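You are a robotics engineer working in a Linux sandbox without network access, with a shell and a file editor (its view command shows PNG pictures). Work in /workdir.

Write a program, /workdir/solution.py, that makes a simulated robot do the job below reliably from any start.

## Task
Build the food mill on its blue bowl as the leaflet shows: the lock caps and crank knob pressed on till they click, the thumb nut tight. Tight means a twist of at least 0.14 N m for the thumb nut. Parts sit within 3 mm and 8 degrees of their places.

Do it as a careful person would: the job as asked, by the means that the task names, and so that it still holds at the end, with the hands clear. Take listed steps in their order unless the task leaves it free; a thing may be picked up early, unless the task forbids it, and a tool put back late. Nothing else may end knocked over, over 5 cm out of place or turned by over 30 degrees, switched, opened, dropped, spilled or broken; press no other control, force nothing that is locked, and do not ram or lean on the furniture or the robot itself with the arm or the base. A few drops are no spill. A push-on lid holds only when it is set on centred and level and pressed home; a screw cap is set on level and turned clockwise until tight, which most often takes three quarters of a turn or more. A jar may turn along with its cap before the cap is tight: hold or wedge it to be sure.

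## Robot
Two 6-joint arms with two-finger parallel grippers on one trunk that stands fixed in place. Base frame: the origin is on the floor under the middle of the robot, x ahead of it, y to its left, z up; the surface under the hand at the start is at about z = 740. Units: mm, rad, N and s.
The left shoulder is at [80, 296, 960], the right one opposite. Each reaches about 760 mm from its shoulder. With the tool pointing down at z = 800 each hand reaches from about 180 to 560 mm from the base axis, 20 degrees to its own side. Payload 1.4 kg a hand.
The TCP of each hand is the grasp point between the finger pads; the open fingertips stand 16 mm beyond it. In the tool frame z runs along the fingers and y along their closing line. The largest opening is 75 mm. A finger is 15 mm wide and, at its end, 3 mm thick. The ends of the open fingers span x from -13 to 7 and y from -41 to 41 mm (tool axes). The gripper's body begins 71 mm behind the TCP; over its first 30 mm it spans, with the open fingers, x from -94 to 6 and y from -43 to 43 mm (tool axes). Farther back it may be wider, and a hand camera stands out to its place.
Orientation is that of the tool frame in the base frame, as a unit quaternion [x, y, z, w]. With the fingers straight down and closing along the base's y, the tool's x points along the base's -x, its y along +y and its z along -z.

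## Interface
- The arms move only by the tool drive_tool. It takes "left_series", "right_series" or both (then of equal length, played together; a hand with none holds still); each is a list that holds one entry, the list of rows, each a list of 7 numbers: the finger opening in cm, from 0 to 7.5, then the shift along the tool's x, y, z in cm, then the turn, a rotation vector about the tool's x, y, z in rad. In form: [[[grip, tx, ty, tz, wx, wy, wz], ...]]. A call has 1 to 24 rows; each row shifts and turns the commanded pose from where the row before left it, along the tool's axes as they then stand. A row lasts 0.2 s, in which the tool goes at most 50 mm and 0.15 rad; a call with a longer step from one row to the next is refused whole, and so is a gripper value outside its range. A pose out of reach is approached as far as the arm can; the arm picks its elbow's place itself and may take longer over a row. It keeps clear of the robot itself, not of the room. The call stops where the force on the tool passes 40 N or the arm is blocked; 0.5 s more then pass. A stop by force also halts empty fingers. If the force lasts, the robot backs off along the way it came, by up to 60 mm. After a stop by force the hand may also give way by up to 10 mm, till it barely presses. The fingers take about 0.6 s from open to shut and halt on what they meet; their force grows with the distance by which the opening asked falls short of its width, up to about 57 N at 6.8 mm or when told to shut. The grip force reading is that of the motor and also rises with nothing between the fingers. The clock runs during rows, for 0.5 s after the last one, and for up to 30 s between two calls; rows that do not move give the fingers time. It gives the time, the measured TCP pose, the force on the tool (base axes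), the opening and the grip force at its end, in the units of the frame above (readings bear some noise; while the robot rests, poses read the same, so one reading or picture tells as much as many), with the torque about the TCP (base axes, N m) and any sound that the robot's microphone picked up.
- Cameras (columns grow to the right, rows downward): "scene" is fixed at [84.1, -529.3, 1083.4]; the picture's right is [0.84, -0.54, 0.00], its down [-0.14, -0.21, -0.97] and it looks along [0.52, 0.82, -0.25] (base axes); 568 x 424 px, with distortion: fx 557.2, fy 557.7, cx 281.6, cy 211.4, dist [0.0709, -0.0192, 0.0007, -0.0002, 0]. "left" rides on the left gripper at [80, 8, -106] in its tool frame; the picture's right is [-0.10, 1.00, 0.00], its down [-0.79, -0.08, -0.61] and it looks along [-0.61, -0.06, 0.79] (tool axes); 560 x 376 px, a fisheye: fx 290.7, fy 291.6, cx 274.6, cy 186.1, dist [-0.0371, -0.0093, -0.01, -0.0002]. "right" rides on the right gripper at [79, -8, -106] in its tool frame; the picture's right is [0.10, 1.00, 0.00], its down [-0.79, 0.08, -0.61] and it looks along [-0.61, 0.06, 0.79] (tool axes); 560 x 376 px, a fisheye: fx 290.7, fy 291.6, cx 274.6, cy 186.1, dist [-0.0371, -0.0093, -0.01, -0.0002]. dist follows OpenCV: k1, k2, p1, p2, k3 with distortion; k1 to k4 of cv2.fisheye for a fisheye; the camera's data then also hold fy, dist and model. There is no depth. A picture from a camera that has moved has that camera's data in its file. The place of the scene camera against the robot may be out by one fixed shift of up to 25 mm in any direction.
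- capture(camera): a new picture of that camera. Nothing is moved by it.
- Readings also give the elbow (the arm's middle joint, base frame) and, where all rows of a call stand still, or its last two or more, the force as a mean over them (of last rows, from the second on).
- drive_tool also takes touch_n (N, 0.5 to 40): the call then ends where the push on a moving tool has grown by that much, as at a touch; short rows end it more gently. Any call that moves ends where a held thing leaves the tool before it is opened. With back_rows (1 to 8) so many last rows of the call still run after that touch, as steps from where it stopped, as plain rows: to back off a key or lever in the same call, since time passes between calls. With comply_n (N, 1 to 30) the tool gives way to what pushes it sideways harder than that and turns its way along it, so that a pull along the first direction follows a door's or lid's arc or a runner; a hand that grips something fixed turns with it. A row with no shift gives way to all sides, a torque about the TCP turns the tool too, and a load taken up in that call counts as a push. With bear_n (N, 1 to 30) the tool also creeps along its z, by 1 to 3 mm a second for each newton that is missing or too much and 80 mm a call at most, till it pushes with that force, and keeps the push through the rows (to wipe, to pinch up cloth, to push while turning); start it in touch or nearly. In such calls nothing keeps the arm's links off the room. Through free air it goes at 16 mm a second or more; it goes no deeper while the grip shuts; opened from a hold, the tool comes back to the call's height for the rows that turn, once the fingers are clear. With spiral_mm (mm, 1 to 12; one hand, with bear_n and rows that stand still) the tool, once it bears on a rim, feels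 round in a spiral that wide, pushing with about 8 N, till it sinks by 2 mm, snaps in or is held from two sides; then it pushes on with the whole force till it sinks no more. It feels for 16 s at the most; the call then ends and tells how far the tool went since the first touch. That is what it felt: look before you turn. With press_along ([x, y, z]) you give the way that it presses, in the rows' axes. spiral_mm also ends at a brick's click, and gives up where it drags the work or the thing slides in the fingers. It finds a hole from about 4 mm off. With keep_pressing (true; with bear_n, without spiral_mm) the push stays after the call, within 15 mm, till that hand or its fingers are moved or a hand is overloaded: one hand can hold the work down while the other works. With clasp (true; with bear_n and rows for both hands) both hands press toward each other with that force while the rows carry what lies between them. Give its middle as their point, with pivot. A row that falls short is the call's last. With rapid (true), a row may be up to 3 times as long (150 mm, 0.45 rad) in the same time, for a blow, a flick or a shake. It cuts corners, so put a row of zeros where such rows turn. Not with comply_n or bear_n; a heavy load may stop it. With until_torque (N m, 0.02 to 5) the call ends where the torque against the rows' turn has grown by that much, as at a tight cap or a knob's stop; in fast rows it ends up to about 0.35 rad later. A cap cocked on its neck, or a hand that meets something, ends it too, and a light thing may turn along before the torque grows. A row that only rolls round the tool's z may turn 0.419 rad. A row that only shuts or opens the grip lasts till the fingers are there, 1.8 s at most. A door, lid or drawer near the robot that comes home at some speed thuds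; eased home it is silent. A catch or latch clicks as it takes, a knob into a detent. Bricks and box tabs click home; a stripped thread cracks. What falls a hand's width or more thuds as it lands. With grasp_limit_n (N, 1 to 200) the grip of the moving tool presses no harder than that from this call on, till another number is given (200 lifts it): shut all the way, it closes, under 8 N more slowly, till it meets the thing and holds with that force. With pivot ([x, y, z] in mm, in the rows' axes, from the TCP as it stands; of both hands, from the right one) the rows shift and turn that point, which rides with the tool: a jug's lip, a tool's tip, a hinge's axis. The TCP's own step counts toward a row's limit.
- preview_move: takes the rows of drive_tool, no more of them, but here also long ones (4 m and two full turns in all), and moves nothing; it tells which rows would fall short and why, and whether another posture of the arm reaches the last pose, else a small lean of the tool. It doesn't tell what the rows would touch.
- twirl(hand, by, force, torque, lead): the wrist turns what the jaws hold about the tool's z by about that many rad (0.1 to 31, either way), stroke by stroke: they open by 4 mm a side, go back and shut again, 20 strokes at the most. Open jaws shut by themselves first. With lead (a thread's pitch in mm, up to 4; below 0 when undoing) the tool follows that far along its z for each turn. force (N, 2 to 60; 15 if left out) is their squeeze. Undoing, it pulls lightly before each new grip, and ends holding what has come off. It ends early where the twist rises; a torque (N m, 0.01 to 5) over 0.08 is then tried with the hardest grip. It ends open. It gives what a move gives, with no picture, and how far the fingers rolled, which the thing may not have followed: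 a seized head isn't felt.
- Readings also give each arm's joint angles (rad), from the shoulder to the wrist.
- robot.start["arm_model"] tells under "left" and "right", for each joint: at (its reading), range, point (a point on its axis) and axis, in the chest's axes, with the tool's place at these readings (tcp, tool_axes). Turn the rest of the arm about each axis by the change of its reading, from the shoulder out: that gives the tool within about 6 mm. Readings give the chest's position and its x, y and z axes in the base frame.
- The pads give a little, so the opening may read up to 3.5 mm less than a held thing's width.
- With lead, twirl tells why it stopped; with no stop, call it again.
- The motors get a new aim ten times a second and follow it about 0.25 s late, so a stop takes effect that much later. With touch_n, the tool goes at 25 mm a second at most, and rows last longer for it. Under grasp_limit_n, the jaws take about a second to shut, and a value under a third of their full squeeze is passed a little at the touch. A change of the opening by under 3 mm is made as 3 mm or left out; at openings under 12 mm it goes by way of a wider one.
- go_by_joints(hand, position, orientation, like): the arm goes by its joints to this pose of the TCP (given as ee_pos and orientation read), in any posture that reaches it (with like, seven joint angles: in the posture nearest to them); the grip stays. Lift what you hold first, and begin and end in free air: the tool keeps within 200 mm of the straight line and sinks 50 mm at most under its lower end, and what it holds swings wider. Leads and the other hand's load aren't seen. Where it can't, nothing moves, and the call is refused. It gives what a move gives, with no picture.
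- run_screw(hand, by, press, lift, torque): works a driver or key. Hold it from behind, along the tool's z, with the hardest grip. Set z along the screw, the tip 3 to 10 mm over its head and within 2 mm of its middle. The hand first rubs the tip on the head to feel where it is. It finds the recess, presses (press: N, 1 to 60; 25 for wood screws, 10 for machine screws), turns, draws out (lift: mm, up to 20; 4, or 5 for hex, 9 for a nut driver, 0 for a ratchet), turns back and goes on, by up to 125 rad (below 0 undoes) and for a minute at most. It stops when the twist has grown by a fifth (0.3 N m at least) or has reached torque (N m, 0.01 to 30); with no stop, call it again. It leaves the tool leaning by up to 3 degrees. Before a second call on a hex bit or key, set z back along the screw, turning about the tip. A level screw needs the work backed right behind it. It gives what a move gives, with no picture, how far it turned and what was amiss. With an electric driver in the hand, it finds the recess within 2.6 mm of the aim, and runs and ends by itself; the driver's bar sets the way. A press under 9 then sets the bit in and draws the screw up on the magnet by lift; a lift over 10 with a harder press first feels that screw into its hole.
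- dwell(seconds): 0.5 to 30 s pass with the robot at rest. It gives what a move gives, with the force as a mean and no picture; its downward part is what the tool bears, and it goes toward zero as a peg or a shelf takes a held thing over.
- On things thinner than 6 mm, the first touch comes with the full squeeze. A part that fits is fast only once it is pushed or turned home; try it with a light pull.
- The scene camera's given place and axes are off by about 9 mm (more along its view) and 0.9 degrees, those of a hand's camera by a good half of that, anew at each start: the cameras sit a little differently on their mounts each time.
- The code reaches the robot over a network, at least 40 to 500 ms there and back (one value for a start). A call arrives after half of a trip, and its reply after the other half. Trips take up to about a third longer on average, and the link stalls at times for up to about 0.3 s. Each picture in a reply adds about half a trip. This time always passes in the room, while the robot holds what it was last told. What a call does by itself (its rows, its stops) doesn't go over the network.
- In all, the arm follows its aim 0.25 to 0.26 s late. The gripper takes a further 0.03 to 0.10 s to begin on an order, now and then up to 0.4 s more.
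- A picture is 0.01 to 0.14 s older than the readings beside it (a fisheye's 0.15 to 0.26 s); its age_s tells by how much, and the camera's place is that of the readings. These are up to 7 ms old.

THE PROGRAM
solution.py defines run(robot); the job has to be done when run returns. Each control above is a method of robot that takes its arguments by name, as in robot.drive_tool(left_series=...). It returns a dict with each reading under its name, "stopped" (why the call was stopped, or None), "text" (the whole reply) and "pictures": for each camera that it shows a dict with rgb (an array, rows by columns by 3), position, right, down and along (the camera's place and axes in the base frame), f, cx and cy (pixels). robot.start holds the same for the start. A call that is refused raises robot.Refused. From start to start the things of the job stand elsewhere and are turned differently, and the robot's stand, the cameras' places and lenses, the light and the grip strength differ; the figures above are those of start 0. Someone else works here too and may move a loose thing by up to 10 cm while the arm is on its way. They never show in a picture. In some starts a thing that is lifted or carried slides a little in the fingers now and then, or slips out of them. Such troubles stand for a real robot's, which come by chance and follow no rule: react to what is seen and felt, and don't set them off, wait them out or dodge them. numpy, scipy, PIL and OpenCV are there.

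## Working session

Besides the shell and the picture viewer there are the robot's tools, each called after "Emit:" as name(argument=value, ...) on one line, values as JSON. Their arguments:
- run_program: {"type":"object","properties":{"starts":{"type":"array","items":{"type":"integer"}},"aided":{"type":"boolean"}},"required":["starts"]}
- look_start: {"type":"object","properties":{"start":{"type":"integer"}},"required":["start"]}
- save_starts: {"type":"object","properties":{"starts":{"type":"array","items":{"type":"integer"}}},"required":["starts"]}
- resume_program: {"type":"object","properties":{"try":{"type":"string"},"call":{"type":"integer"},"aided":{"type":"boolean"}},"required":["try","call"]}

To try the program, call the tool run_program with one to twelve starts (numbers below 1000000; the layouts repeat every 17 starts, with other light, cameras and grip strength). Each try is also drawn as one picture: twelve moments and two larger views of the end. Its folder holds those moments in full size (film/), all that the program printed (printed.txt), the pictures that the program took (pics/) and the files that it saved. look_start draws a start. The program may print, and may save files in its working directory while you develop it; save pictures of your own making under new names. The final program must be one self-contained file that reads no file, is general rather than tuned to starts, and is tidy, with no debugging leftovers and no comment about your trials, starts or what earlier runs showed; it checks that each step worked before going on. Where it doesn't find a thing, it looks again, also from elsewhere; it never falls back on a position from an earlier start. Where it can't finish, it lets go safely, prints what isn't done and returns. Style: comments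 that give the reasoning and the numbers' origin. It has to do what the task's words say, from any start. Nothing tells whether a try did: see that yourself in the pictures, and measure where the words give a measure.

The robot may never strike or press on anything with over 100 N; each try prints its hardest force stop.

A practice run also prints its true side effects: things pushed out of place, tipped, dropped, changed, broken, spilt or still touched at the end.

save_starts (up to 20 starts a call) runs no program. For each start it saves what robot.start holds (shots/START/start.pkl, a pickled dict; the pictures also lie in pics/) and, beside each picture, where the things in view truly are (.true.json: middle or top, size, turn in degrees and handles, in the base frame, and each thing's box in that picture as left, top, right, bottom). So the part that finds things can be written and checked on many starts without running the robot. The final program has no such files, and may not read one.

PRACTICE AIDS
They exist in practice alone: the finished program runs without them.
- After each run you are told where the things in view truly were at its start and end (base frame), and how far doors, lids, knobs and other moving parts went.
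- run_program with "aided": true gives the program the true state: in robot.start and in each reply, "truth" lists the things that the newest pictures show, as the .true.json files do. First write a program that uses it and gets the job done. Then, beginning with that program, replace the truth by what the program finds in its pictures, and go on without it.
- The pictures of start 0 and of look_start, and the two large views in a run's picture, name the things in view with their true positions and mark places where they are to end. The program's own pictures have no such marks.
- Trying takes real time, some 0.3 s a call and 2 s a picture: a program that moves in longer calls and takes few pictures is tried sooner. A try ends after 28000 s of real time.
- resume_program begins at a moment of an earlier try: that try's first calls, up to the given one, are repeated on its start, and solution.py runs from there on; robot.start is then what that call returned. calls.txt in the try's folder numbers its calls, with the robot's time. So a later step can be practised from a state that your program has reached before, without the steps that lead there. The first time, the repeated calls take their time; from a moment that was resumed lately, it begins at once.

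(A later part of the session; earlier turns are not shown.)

```bash
cd /workdir; ls; wc -l src/*; cat mk.sh; cat src/l_screw.py
```

```text
ba.pkl
bak
ck.py
col.pkl
crop.py
dev
dumpfits.py
fing.pkl
lg.py
lib.py
mk.sh
mock.py
ov.py
pics
rows.pkl
rp.py
runs
shapefit.py
shots
show.sh
solution.py
src
start0
t1.py
t10.py
t11.py
t12.py
t13.py
t14.py
t15.py
t16.py
t17.py
t18.py
t19.py
t2.py
t20.py
t21.py
t22.py
t23.py
t24.py
t25.py
t26.py
t27.py
t28.py
t29.py
t3.py
t30.py
t31.py
t32.py
t33.py
t34.py
t35.py
t36.py
t37.py
t38.py
t39.py
t4.py
t40.py
t41.py
t42.py
t43.py
t44.py
t45.py
t46.py
t47.py
t48.py
t49.py
t5.py
t6.py
t7.py
t8.py
t9.py
tab.py
tr.py
v
   127 src/a_math.py
   172 src/b_solids.py
   125 src/c_parts.py
   188 src/d_sight.py
    94 src/e_kin.py
   200 src/f_belief.py
   195 src/g_hand.py
   245 src/h_cell.py
   322 src/i_find.py
   285 src/j_carry.py
   217 src/k_build.py
   158 src/l_screw.py
  2328 total
#!/bin/bash
# development build: library + debug helpers + an experiment
cat /workdir/src/*.py /workdir/dev/debug.py /workdir/dev/debug2.py /workdir/dev/$1.py > /workdir/solution.py && python -c "import ast;ast.parse(open('/workdir/solution.py').read())"
NUT_HOME, THREAD = 89.0, 1.0        # the nut's foot over the rotor's when screwed down; the pitch
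# N m beyond the friction of a free stroke. The task asks for 0.14; the readings scatter by 0.03.
TIGHT = 0.25


class Screwing:
    """Screws the thumb nut down and tightens it. The mill stands too far off for the tool to
    point straight down, so the leaning tool swings about the shaft, stroke by stroke. The rotor
    would turn along before the nut is tight, so the other hand stops the crank."""

    def __init__(self, builder, nut):
        self.builder, self.cell, self.belief, self.hand, self.nut = builder, builder.cell, builder.belief, builder.hand, nut
        self.rotor, self.crank = self.cell.part('rotor'), self.cell.part('crank')
        if self.hand.load is None:
            builder.porter.grasp(self.hand, nut, builder.porter.approach(nut, [nut.pose], 45)[0])
        self.cell.park(self.cell.right)
        self.belief.attach(nut, self.rotor)
        self.hand.load = None
        self.belief.assume(self.rotor, nut, frame(rot_z(yaw_of(nut.local)), nut.local[2, 3] * UP),
                           spreads((0.3, 0.3, FREE), (0.2, 0.2, FREE)))
        self.heading = self.hand.heading_to(nut.middle)
        self.angle = wrap(yaw_of(self.hand.pose) + math.pi - self.heading)
        self.hold = inv(frame(rot_z(self.heading + self.angle), nut.pose[:3, 3])) @ self.hand.pose

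    def pose(self, angle):
        return frame(rot_z(self.heading + angle), self.nut.pose[:3, 3]) @ self.hold

    def widest(self, side):
        """How far the tool can swing to that side."""
        hand, other = self.hand, self.cell.other_hand(self.hand)
        for limit in np.arange(80, -31, -10) * side * DEG:
            try:
                path = hand.arc(self.pose, self.angle, limit + side * 4 * DEG)
            except Setback:
                continue
            if hand.chain.room(path[-1]) > 3 * DEG and self.cell.clearance(self.pose(limit), 37, other) > 10 and hand.allowed(path):
                return limit
        raise Setback('there is no room to turn the nut')

    def stroke(self, to, push, step=FREE, enough=FREE):
        """Turns the held nut while pushing down, until the twist is enough twice in a row.
        Gives the twists read after each step."""
        hand, asked, twists = self.hand, 1.5 * push, []
        start = hand.pose
        q = hand.straight(self.pose(self.angle))[-1]
        for _ in range(4):
            hand.drive([hand.pushing(q, -asked * UP)], 2)
            if push < 10 or hand.force[2] > push - 2 or hand.halted:
                break
            asked += 1.2 * (push - hand.force[2])
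        for a in np.linspace(self.angle, to, 2 + int(abs(to - self.angle) / step))[1:]:
            hand.drive([hand.pushing(q, -asked * UP) for q in hand.arc(self.pose, self.angle, a, min(step / 2, 6 * DEG))])
            if hand.halted:
                raise Setback(f'turning the nut was stopped: {hand.halted}')
            self.angle = a
            twists.append(hand.torque[2] + cross((hand.pose[:3, 3] - self.nut.pose[:3, 3]) / 1000, hand.force)[2])
            if len(twists) > 1 and np.mean(twists[-2:]) > enough:
                break
        hand.drive(hand.straight(self.pose(self.angle)), 2)
        sunk = THREAD * wrap(yaw_of(start) - yaw_of(hand.pose)) / (2 * math.pi)
        self.nut.local = raised(self.nut.local, -min(sunk, self.proud()))
        return twists

    def proud(self):
        return self.nut.local[2, 3] - NUT_HOME

    def open(self):
        self.hand.set_grip(PINCH['nut'][0] + 10)
        self.hold = pinch(math.acos(-self.hold[2, 2]), *PINCH['nut'][1:])

    def swing(self, angle):
        self.hand.follow(self.hand.arc(self.pose, self.angle, angle))
        self.angle = angle

    def regrip(self, angle, look=True):
        hand = self.hand
        self.swing(angle)
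        if look:
            self.measure()
        hand.settle(self.pose(angle), PADS[:3, 3], 1.0, 3)
        hand.set_grip(0, grasp_limit_n=200)
        if abs(hand.state.opening - PINCH['nut'][0] + 1) > 3:
            raise Setback(f'the fingers closed to {hand.state.opening} mm on the nut')

    def measure(self):
        self.builder.disturb(1.2)
        self.belief.loosen(self.nut, spreads((0.3, 0.3, 0.5), 0))
        return self.cell.look(self.hand, [self.nut]).fits[self.nut].good

    def find_crank(self):
        """The crank may have turned along by any amount."""
        cell = self.cell
        cell.go_see(cell.right, self.nut.middle, 260, 45 * DEG, 75)
        views = [cell.look(hand, [self.nut]) for hand in cell.hands]
        if not self.builder.finder.find_turn(self.crank, shift(z=SEATS['crank'][1]), views):
            raise Setback('the crank is not seen on the mill')

    def set_stop(self):
        """Puts the other hand's shut fingertips into the way of the crank's pin: 10 mm inside
        its circle, and 6 mm over the crank's arm."""
        cell, right = self.cell, self.cell.right
        obstacles = cell.obstacles(None, right)
        for aside, pitch in itertools.product((15, 0, 30, -15), (70, 78, 62)):
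            axis = apply(self.crank.pose, 12 * UP)
            heading = right.heading_to(axis) + aside * DEG
            R = aimed(heading, pitch * DEG)
            T = frame(R, axis - rot_z(heading) @ (PIN_X - 10, 0, 0) - R @ (FINGER_FRONT, 0, 16))
            way = [T @ shift(z=-back) for back in (50, 25, 0)]
            if (all(right.reach(P) is not None and cell.clearance(P, 0, obstacles) > 6 for P in way)
                    and right.allowed([right.reach(P) for P in way])):
                cell.travel(right, way[0])
                cell.look(right, [self.crank])
                T = shift(*(apply(self.crank.pose, 12 * UP) - axis)) @ T
                right.set_grip(0, grasp_limit_n=10)
                right.line(T, 10)
                right.settle(T, (0, 0, 16), 1.2, 3)
                return
        raise Setback('there is no room to stop the crank')

    def run_down(self):
        """Wide strokes, till the nut is within a turn of home. Gives the twist read meanwhile."""
        low, high, twists = self.widest(-1), self.widest(1), []
        for count in range(36):
            twists += self.stroke(low, 6, 25 * DEG if count < 4 else FREE)
            self.open()
            if count > 0 and self.proud() < 1.0:
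                return float(np.median(twists))
            self.regrip(high, count % 2 == 0)
        raise Setback('the nut does not go down the thread')

    def tighten(self, enough):
        """The push keeps the mill from sliding or tipping under the stop's few newtons."""
        low, high = self.widest(-1), self.widest(1)
        for _ in range(36):
            self.regrip(high)
            twists = self.stroke(low, 20, 6 * DEG, enough)
            self.open()
            if np.mean(twists[-2:]) > enough:
                return
        raise Setback('the nut does not get tight')

    def run(self):
        hand, right = self.hand, self.cell.right
        friction = self.run_down()
        self.swing(self.widest(-1) / 2)
        self.find_crank()
        self.set_stop()
        self.tighten(friction + TIGHT)
        hand.line(raised(hand.pose, 45))
        right.aim = right.state.q
        right.line(right.pose @ shift(z=-50))
        self.find_crank()
        if self.proud() > 2:
            raise Setback(f'the nut is tight {self.proud():.1f} mm short of the crank')


def run(robot):
    Builder(robot).build()
```

```bash
cd /workdir; cat src/k_build.py
```

```text
# ----------------------------------------------------------------------------------------------
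# Building the mill, in the leaflet's order.
# ----------------------------------------------------------------------------------------------

# For each part: what carries it, the height of its foot over that one's, how far above that
# seat it first meets the mill, and how high over the seat it is brought in.
SEATS = {'hopper': ('bowl', 44, 10, 45), 'disc': ('hopper', 3, 10, 90), 'rotor': ('disc', 3, 26, 85),
         'spring': ('rotor', 34, 65, 85), 'collar': ('rotor', 54, 45, 65), 'bridge': ('hopper', 71, 34, 55),
         'cap': ('hopper', 81, 11, 35), 'crank': ('rotor', 77.5, 21, 45), 'nut': ('rotor', 95.5, 4, 35),
         'knob': ('crank', 6, 19.5, 40)}
CLICKING = ('cap', 'knob')
HEX = 60 * DEG                      # the crank sits on a hexagon of the shaft
ATTEMPTS = 6                        # for each part


class Builder:
    def __init__(self, robot):
        self.cell = Cell(robot)
        self.finder = Finder(self.cell)
        self.porter = Porter(self.cell, self.finder)
        self.belief, self.hand = self.cell.belief, self.cell.left
        self.done = [self.cell.part('bowl')]
        self.clicked = {}           # the seats of the parts that have clicked home

    # ---- putting a part on

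    def seats(self, part):
        """The poses that the part may take, in the frame of what carries it."""
        carrier, height = SEATS[part.name][:2]
        if part.name == 'hopper':
            # With the ears toward the left arm, the fingers later close across the bridge.
            bowl = self.cell.part(carrier).pose
            ahead = self.hand.heading_to(bowl[:3, 3]) - yaw_of(bowl)
            return [frame(rot_z(ahead + a * DEG), height * UP) for a in (0, 15, -15)]
        if part.name == 'cap':
            taken = [np.sign(p.local[0, 3]) for p in self.done if p.name == 'cap']
            return [shift(side * POST_X, 0, height) for side in (1, -1) if side not in taken]
        if part.name == 'crank':
            return [frame(rot_z(k * HEX), height * UP) for k in range(6)]
        return [shift(PIN_X * (part.name == 'knob'), 0, height)]

    def disturb(self, mm):
        """Admits that a touch may have shifted the mill, and moved what is loose in it."""
        steady = self.cell.part('bridge') in self.done
        play = {'bowl': ((1, 1, 0), 0), 'hopper': ((0.1, 0.1, 0), (0, 0, 1)), 'disc': ((0.4, 0.4, 0), 0),
                'rotor': (0, (0, 0, 3)) if steady else ((0.5, 0.5, 0), (0.4, 0.4, 3)), 'crank': (0, (0, 0, 3))}
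        for part in self.done:
            if part.name in play:
                self.belief.loosen(part, mm * spreads(*play[part.name]))

    def look_twice(self, part, carrier):
        """Each camera is unsure along its own line of sight; the two cross at about 60 degrees."""
        self.porter.check_load(self.hand, [carrier])
        self.cell.look(self.cell.right, [carrier, part])

    def bring(self, part, carrier):
        """Brings the part over its seat, with the other camera watching; gives that seat."""
        cell, porter, hand = self.cell, self.porter, self.hand
        meets, rise = SEATS[part.name][2:]
        hold, goal = porter.approach(part, [carrier.pose @ s for s in self.seats(part)], rise)
        seat = inv(carrier.pose) @ goal
        porter.pick(hand, part, hold, 35 if part.parent is None else rise)
        cell.travel(hand, porter.tool_for(hand, raised(carrier.pose @ seat, rise)))
        self.disturb(0.5)
        view = porter.check_load(hand, [carrier])
        if not any(view.fits[p].good for p in view.fits if p in self.done):
            raise Setback('the mill is not where it was seen')
        hand.bound_for = [porter.tool_for(hand, raised(carrier.pose @ seat, z)) for z in (0, rise / 2)]
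        cell.go_see(cell.right, apply(carrier.pose @ seat, max(meets, rise - 30) * UP),
                    270 if part.name == 'hopper' else 230, 62 * DEG, 75)
        hand.bound_for = []
        cell.look(cell.right, [carrier, part])
        return seat

    def insert(self, part, carrier, seat):
        """Lowers the part until it rests on its seat. The bores have about 0.5 mm of play; where
        one catches, the hand feels for it, and failing that lifts the part and measures again."""
        porter, hand = self.porter, self.hand
        level = SEATS[part.name][2] + 3
        # The soft arm tells a height to about 2 mm; what clicks stands 2 mm proud before it does.
        seated = 6.5 if part.name in CLICKING else 2.5 if part.name == 'nut' else 4.5
        for tries in range(6):
            hand.line(porter.tool_for(hand, raised(carrier.pose @ seat, level + 2)))
            for looks in range(4):
                self.look_twice(part, carrier)
                goal = carrier.pose @ seat
                if looks and norm((part.pose - goal)[:2, 3]) < 0.45:
                    break
                porter.hover(hand, raised(goal, level), 0.4)
            height = porter.lower(hand, goal)
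            if height > seated and (tries or part.name not in ('hopper', 'disc', 'bridge')):
                height = porter.feel(hand, goal)
                self.disturb(1.0)
                if height < seated:
                    porter.hover(hand, raised(goal, max(height, 1.0)), 1.0)
            if height < seated:
                return
            level, hand.aim = height + 3, hand.state.q
            self.disturb(0.5)
        raise Setback(f'the {part.name} catches {height:.0f} mm over its seat')

    def press(self, part, goal, clicks):
        """Pushes harder and harder until the part clicks. The push leans toward the middle of
        the bowl's foot, so that it can't tip the mill."""
        hand = self.hand
        inward = (self.cell.part('bowl').pose[:3, 3] - goal[:3, 3]) * (1, 1, 0)
        direction = unit(unit(inward) * (norm(inward) - 42) / 125 - UP)
        q = hand.straight(self.porter.tool_for(hand, goal))[-1]
        for asked in range(12, 61, 6):      # about 0.6 of it arrives
            if self.cell.clicks > clicks:
                break
            hand.drive([hand.pushing(q, asked * direction)], 3)
            if hand.halted:
                break
        hand.drive([q], 2)
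        if self.cell.clicks == clicks:
            raise Setback(f'the {part.name} does not click')

    def check_seat(self, part, carrier, seat):
        """Looks whether the part sits. Sideways its bore holds it; its height and lean may be amiss."""
        cell = self.cell
        # A free crank droops by about 8 degrees until the nut is on.
        droop = 5 if part.name == 'crank' else 0
        self.disturb(0.7)
        self.belief.loosen(part, spreads(1.5, (1.5, 1.5 + droop, 1.5)))
        self.belief.assume(carrier, part, seat, spreads((0.6, 0.6, FREE), FREE))
        seen, height, lean = False, FREE, FREE
        for hand, pitch in ((cell.left, None), (cell.right, None), (cell.left, 5), (cell.left, 30)):
            if pitch is not None:
                if seen and abs(height) < 2.5 and lean < 5 + 2 * droop:
                    break
                self.belief.loosen(part, spreads((0, 0, 2), (2, 2, 0)))
                cell.go_see(hand, part.middle, 200, pitch * DEG, 75)
            seen |= cell.look(hand, [carrier, part]).fits[part].good
            off = inv(seat) @ part.local
            height, lean = off[2, 3], tilt_of(off) / DEG
        if not seen:
            raise Setback(f'the {part.name} is not seen on the mill')
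        if abs(height) > 2.5 or lean > 5 + 2 * droop:
            raise Setback(f'the {part.name} sits {height:.1f} mm high and leans by {lean:.0f} degrees')
        self.belief.assume(carrier, part, seat, spreads((0.5, 0.5, 0.3), (0.3, FREE if droop else 0.3, FREE)))

    def mount(self, part):
        """Puts the part on, going on from wherever an earlier attempt has left it."""
        cell, carrier = self.cell, self.cell.part(SEATS[part.name][0])
        if part.name == 'hopper':
            self.porter.locate(carrier)
        if part in self.clicked:
            seat = self.clicked[part]
        elif part.name != 'nut' or part.parent is not carrier:
            clicks = cell.clicks
            seat = self.bring(part, carrier)
            self.insert(part, carrier, seat)
            if part.name in CLICKING:
                self.press(part, carrier.pose @ seat, clicks)
                self.clicked[part] = seat
            if part.name != 'nut':
                self.porter.let_go(self.hand, carrier, 16 if part.name == 'hopper' else 10, 70 if part.name == 'disc' else 45)
        if part.name == 'nut':
            Screwing(self, part).run()
        else:
            self.check_seat(part, carrier, seat)

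    # ---- setbacks

    def withdraw(self, hand):
        """Lifts the hand clear, and puts back on the table what it holds."""
        part = hand.load
        hand.aim, hand.bound_for = hand.state.q, []
        if part is not None and hand.emptied():
            self.belief.attach(part, None)
            hand.load = part = None
        if part is None:
            hand.set_grip(min(hand.state.opening + 12, 75))
        for rise in (70, 45, 20):
            if hand.reach(raised(hand.pose, rise), hand.state.q) is not None:
                hand.line(raised(hand.pose, rise), 12)
                break
        if part is not None:
            self.cell.park(self.cell.other(hand))
            self.porter.set_down(hand, part.last_rest)

    def recover(self):
        for hand in self.cell.hands:
            for _ in range(3):
                try:
                    self.withdraw(hand)
                    break
                except Setback as setback:
                    print(f'While clearing the {hand.side} hand: {setback}.')

    def persist(self, step, *arguments):
        """Tries a step until it works; gives whether it did."""
        for _ in range(ATTEMPTS):
            try:
                step(*arguments)
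                return True
            except Setback as setback:
                print(f'Setback: {setback}.')
                self.recover()
        return False

    def clear_hands(self):
        for hand in self.cell.hands:
            self.cell.park(hand)

    def build(self):
        if self.persist(self.finder.survey):
            for part in self.cell.parts[1:]:
                if not self.persist(self.mount, part):
                    break
                self.done.append(part)
        self.persist(self.clear_hands)
        missing = [part.name for part in self.cell.parts if part not in self.done]
        print('Not put on: ' + ', '.join(missing) + '.' if missing else 'The food mill is built.')
```

```bash
cd /workdir; cat src/j_carry.py
```

```text
# ----------------------------------------------------------------------------------------------
# Taking a part up and putting it down.
# ----------------------------------------------------------------------------------------------

ROUND = [i * 15 * DEG for i in range(24)]
# The turns about its axis that leave a part the same for the fingers.
TURNS = {'hopper': [0, math.pi], 'bridge': [0, math.pi], 'crank': [0]}
# Width between the fingers, height of the fingertips over the foot, and top of the gripped wall.
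PINCH = {'disc': (11, 11, 28), 'rotor': (11, 52, 77), 'spring': (15, 7, 20), 'collar': (22, 2, 10),
         'bridge': (22, 2, 10), 'cap': (16.5, 5, 16.5), 'crank': (22.5, 2, 10), 'nut': (26.5, 11, 21.5),
         'knob': (22, 14, 31.5)}
PADS = shift(z=10)                  # the middle of a pinch, in the tool's frame
AWKWARD = 22                        # beyond this strain, a part is first moved to a better place


class Hold:
    """A way to hold a part: the tool's pose in the part's frame."""

    def __init__(self, tool, width, cost, slant=np.zeros(3)):
        self.tool, self.width, self.cost = tool, width, cost
        self.slant = slant          # sideways part of the way in, for each mm of its height

    def turned(self, turn):
        R = rot_z(turn)
        return Hold(frame(R) @ self.tool, self.width, self.cost, R @ self.slant)

    def at(self, pose, back=0.0):
        """The tool's pose for a part's pose, drawn back along the way in."""
        return raised(pose @ shift(*self.slant * back) @ self.tool, back)


def pinch(pitch, tips, top):
    """The tool's pose for gripping an upright wall on the z axis. The fingers' lowest corner is
    at the height 'tips', and the middle of the pads meets the middle of the wall they cover."""
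    R = aimed(0, pitch)
    z = tips - min((R @ (x, 0, 16))[2] for x in (FINGER_FRONT, FINGER_SECTIONS[0][1]))
    covered = min(top - tips, 24)
    pad = R @ (-0.15 * covered, 0, 16 - covered / 2)
    return frame(R, (-pad[0], 0, z))


def holds_for(name, pose):
    if lies(pose):
        # Taken with the tool leaned back, it stands upright once the tool leans forward.
        width, along = 2 * SHAPES[name].spread, 0.1 * SHAPES[name].height
        return [Hold(inv(lying(name)) @ frame(rot_z(heading), (along, 0, 0)) @ pinch(p * DEG, 2, width), width, cost)
                for p, cost in ((-30, 0), (-22, 1), (-14, 2), (0, 3), (12, 2), (22, 1), (35, 2)) for heading in (0, math.pi)]
    # Leaned by 22 degrees, a finger is symmetric about the vertical and needs the least room.
    pitches = [(p * DEG, abs(p - 22) / 8) for p in (22, 30, 12, 38, 46, 0)]
    if name == 'hopper':
        # By the wall, which leans out by 21 degrees and is 57 mm from the axis 14 mm under the rim.
        found = []
        for bearing, side, (pitch, cost) in itertools.product(range(45, 136, 15), (1, -1), pitches[:4]):
            wall = frame(rot_z((bearing - 90 * side) * DEG)) @ frame(rot_x(-side * 21 * DEG), (0, side * 55.7, 55))
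            found.append(Hold(wall @ pinch(pitch, -12, 14), 3.5, cost + abs(bearing - 90) / 45,
                              wall[:3, 2] / wall[2, 2] - UP))
        return found
    width, tips, top = PINCH[name]
    bearings = (0, 20, -20, 180, 160, 200) if name == 'crank' else (0,)
    found = [Hold(frame(rot_z(b * DEG)) @ pinch(pitch, tips, top), width, cost + abs(wrap(b, 180)) / 20)
             for pitch, cost in pitches for b in bearings]
    if name == 'crank':
        # Where there is no room at its hub, it is first moved by its pin.
        found += [Hold(frame(rot_z(b), (PIN_X, 0, 0)) @ pinch(pitch, 11, 26), 8, AWKWARD + cost)
                  for pitch, cost in pitches[:5] for b in ROUND[::2]]
    return found


class Porter:
    """Plans holds and carries them out."""

    def __init__(self, cell, finder):
        self.cell, self.belief, self.finder = cell, cell.belief, finder
        self.shunned = []           # tool poses at which a grasp has failed

    # ---- planning

    def strain(self, hand, hold, pose, obstacles, spare, back):
        """How awkward it is to hold a part at that pose with the fingers 'spare' mm open, and to
        come or go by 'back' mm; endless if it can't be done."""
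        T = hold.at(pose)
        q = hand.reach(T)
        if q is None:
            return FREE
        room = min(hand.chain.room(q), hand.chain.room(hand.reach(hold.at(pose, back), q)))
        if room < 0:
            return FREE
        gap = min(self.cell.clearance(hold.at(pose, b), hold.width + spare, obstacles, enough=12, table=False)
                  for b in (0, 12, 30))
        if gap < 1.5:
            return FREE
        failures = sum(norm(twist_of(inv(S) @ T) / spreads(12, 12)) < 1 for S in self.shunned)
        return 0.5 * (12 - gap) + 0.4 * max(0, 12 - room / DEG) + abs(q[5]) + abs(q[4] - math.pi / 2) + 6 * failures

    def options(self, hand, hold, name, poses, obstacles, spare, back):
        """Over the poses and the part's turns, easiest first: (strain, turned hold, pose)."""
        found = []
        for pose, turn in itertools.product(poses, [0] if lies(poses[0]) else TURNS.get(name, ROUND)):
            option = hold.turned(turn)
            T = option.at(pose)
            aside = abs(wrap(yaw_of(T @ frame(rot_z(math.pi / 2))) - math.pi / 2 - hand.heading_to(T[:3, 3])))
            found.append((aside, option, pose))
        weighed = []
        for aside, option, pose in sorted(found, key=lambda f: f[0]):
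            if aside < min([110 * DEG] + [w[0] + 0.5 for w in weighed]):
                weighed.append((self.strain(hand, option, pose, obstacles, spare, back), option, pose))
        return sorted((w for w in weighed if w[0] < FREE), key=lambda w: w[0])

    def plan(self, hand, part, goals, rise, start=None):
        """The easiest way from the part's pose, or from a supposed one, to one of the goals:
        (cost, hold at the start, the part's pose at the goal for that same hold)."""
        pose = part.pose if start is None else start
        others = self.cell.obstacles(part)
        best = FREE, None, None
        for hold in sorted(holds_for(part.name, pose), key=lambda h: h.cost):
            takings = hold.cost < best[0] and self.options(
                hand, hold, part.name, [pose], others + [(part.shape, inv(pose))], 20, 45)
            givings = takings and self.options(hand, hold, part.name, goals, others, 8, rise)
            for there, taken, _ in takings if givings else []:
                here, given, goal = givings[0]
                cost = hold.cost + there + here
                # Only the robot knows where its own body and other arm are in the way.
                if cost < best[0] and (start is not None or hand.allowed([hand.reach(taken.at(pose, b)) for b in (45, 0)])):
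                    best = cost, taken, given.at(goal) @ inv(taken.tool)
        return best

    def free_poses(self, part, rest):
        """For each place that both arms reach, the best first: the poses in which the part can
        rest there with room for the fingers."""
        others = self.cell.obstacles(part)

        def room(X):
            return min(shape.clearance(apply(into, X), 90) for shape, into in others)

        spots = []
        for x, y in itertools.product(range(300, 601, 20), range(-140, 241, 20)):
            gap = room(np.array([(x, y, TABLE + z) for z in (3, 15, 30, 60)], float))
            if gap > 20 and x > self.cell.front + 25:
                spots.append((math.hypot(x - 390, y - 70) / 30 + max(0, 45 + min(part.shape.spread, 45) - gap) / 4, x, y))
        for _, x, y in sorted(spots):
            poses = [frame(rot_z(a), (x, y, TABLE)) @ rest for a in (ROUND[::2] if part.name in TURNS or lies(rest) else [0])]
            clouds = [apply(pose, part.shape.cloud) for pose in poses]
            poses = [pose for pose, X in zip(poses, clouds) if self.cell.on_table(X, 15).all() and room(X) > 12]
            if poses:
                yield poses

    # ---- holding

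    def grasp(self, hand, part, hold):
        cell = self.cell
        self.shunned.append(hold.at(part.pose))
        span = min(hold.width + 24, 75)
        cell.travel(hand, hold.at(part.pose, 45), max(span, 45))
        for back in (14, 1):
            if not cell.look(hand, [part]).fits[part].good:
                raise Setback(f'the {part.name} is not where it was seen')
            hand.grip = span
            hand.line(hold.at(part.pose, back), step=6 + back)
        hand.settle(hold.at(part.pose), (0, 0, 12), within=1.0)
        hand.set_grip(0, grasp_limit_n=200)
        # The pads give, so the opening reads up to 3.5 mm short of the width.
        if not max(hold.width - 4.5, 1.5) < hand.state.opening < hold.width + 2.5:
            raise Setback(f'the fingers closed to {hand.state.opening} mm on the {part.name}')
        self.shunned.pop()
        if part.parent is None:
            part.last_rest = part.pose
        self.belief.attach(part, hand)
        hand.load, hand.held_width = part, hand.state.opening
        # The pads centre the part and square it up; along them it stays where it was.
        self.belief.loosen(part, spreads((0.4, 2, 0.4), (3, 1, 3)), hand.pose @ PADS)
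        self.belief.assume(hand, part, inv(hold.tool), spreads((FREE, 0.3, FREE), (1, FREE, 1)), hold.tool @ PADS)

    def pick(self, hand, part, hold, lift=35):
        self.grasp(hand, part, hold)
        hand.line(raised(hand.pose, lift))
        self.check_load(hand)

    def check_load(self, hand, things=()):
        """Measures how the part lies in the fingers by now, and the things too."""
        part = hand.load
        if hand.emptied():
            raise Setback(f'the {part.name} has slipped out of the fingers')
        self.belief.loosen(part, spreads((0.7, 0.05, 0.7), (0.2, 2, 0.2)), hand.pose @ PADS)
        before = self.belief.snapshot()
        view = self.cell.look(hand, [*things, part])
        # A part that is mostly hidden, deep in the hopper, tells nothing either way.
        if view.fits[part].match < 0.6 and view.fits[part].seen > 0.25:
            first = self.belief.snapshot()
            self.belief.restore(before)
            self.belief.loosen(part, spreads((4, 0.2, 4), (0.5, 10, 0.5)), hand.pose @ PADS)
            if self.cell.measure(view, [*things, part])[part].match < view.fits[part].match + 0.05:
                self.belief.restore(first)
                if not view.fits[part].good:
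                    raise Setback(f'the {part.name} can\'t be made out in the fingers')
        return view

    def tool_for(self, hand, pose):
        """The tool's pose that gives the held part this pose."""
        return pose @ inv(hand.load.local)

    def hover(self, hand, pose, within):
        """Brings the held part's foot there."""
        T = self.tool_for(hand, pose)
        hand.line(T, 12)
        hand.settle(T, hand.load.local[:3, 3], within)

    def lower(self, hand, pose):
        """Lowers the held part toward the pose until it bears on something, and gives how high
        over the pose that is. In free air friction changes the force read by up to 3 N."""
        def height():
            return hand.load.pose[2, 3] - pose[2, 3]

        free, planned, level = hand.force[2], hand.straight(self.tool_for(hand, raised(pose, height())))[-1], height()
        while level > -9 and hand.force[2] < free + 4:
            level -= 3
            q = hand.straight(self.tool_for(hand, raised(pose, level)))[-1]
            hand.drive([hand.aim + q - planned + 0.6 * (planned - hand.state.q)], 2)
            planned = q
            if hand.halted or hand.emptied():
                raise Setback(f'lowering the {hand.load.name} was stopped: {hand.halted}')
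        return height() + hand.SAG * (hand.force[2] - free)

    def feel(self, hand, pose):
        """Feels for the hole in a spiral, and gives the height over the pose afterwards. The
        spiral is wide, because the loose shaft leans along by up to 3 mm before anything slides."""
        hand.drive([], 2, bear_n=5, spiral_mm=6, press_along=(-hand.pose[2, :3]).tolist())
        hand.aim = hand.state.q
        return hand.load.pose[2, 3] - pose[2, 3] + 5 * hand.SAG

    def let_go(self, hand, parent, spare=10, back=40):
        part = hand.load
        hand.aim = hand.state.q
        self.belief.attach(part, parent)
        hand.load = None
        hand.set_grip(hand.state.opening + spare)
        hand.line(raised(hand.pose, back))

    def set_down(self, hand, pose):
        part = hand.load
        self.cell.travel(hand, self.tool_for(hand, raised(pose, 30)))
        self.check_load(hand)
        self.hover(hand, raised(pose, 5), 1.5)
        self.lower(hand, pose)
        self.let_go(hand, None, 14)
        self.belief.loosen(part, spreads(2, 3))
        self.belief.assume(None, part, pose, spreads((FREE, FREE, 0.15), (0.1, 0.1, FREE)), frame(pose[:3, :3].T))
        self.cell.look(hand, [part])

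    # ---- fetching

    def locate(self, part):
        """Makes sure where a part is just now."""
        if not (part.known and self.finder.confirm(self.cell.hand_for(part.middle), part)):
            self.finder.search(part)
        if lies(part.pose):
            self.finder.orient(self.cell.hand_for(part.middle), part)

    def approach(self, part, goals, rise):
        """Gets the part to where the left hand can take it to one of the goals; gives the hold
        and that goal."""
        cell = self.cell
        self.locate(part)
        cell.park(cell.right)
        cost, hold, goal = self.plan(cell.left, part, goals, rise)
        if cost > AWKWARD and part.parent is None and self.bring_near(part, goals, rise):
            cell.park(cell.right)
            cost, hold, goal = self.plan(cell.left, part, goals, rise)
        if hold is None:
            raise Setback(f'there is no way to hold the {part.name}')
        return hold, goal

    def bring_near(self, part, goals, rise):
        """Moves the part to where the left hand can take it well; gives whether there was a way."""
        cell = self.cell
        cell.park(cell.left)
        rest = lying(part.name) if lies(part.pose) else standing(part.name)
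        for poses in itertools.islice(self.free_poses(part, rest), 10):
            poses = [p for p in poses if self.plan(cell.left, part, goals, rise, p)[0] < AWKWARD]
            if poses:
                _, hold, pose, hand = min(((*self.plan(h, part, poses, 35), h) for h in cell.hands), key=lambda p: p[0])
                if hold is not None:
                    self.pick(hand, part, hold)
                    self.set_down(hand, pose)
                    return True
        return False
```

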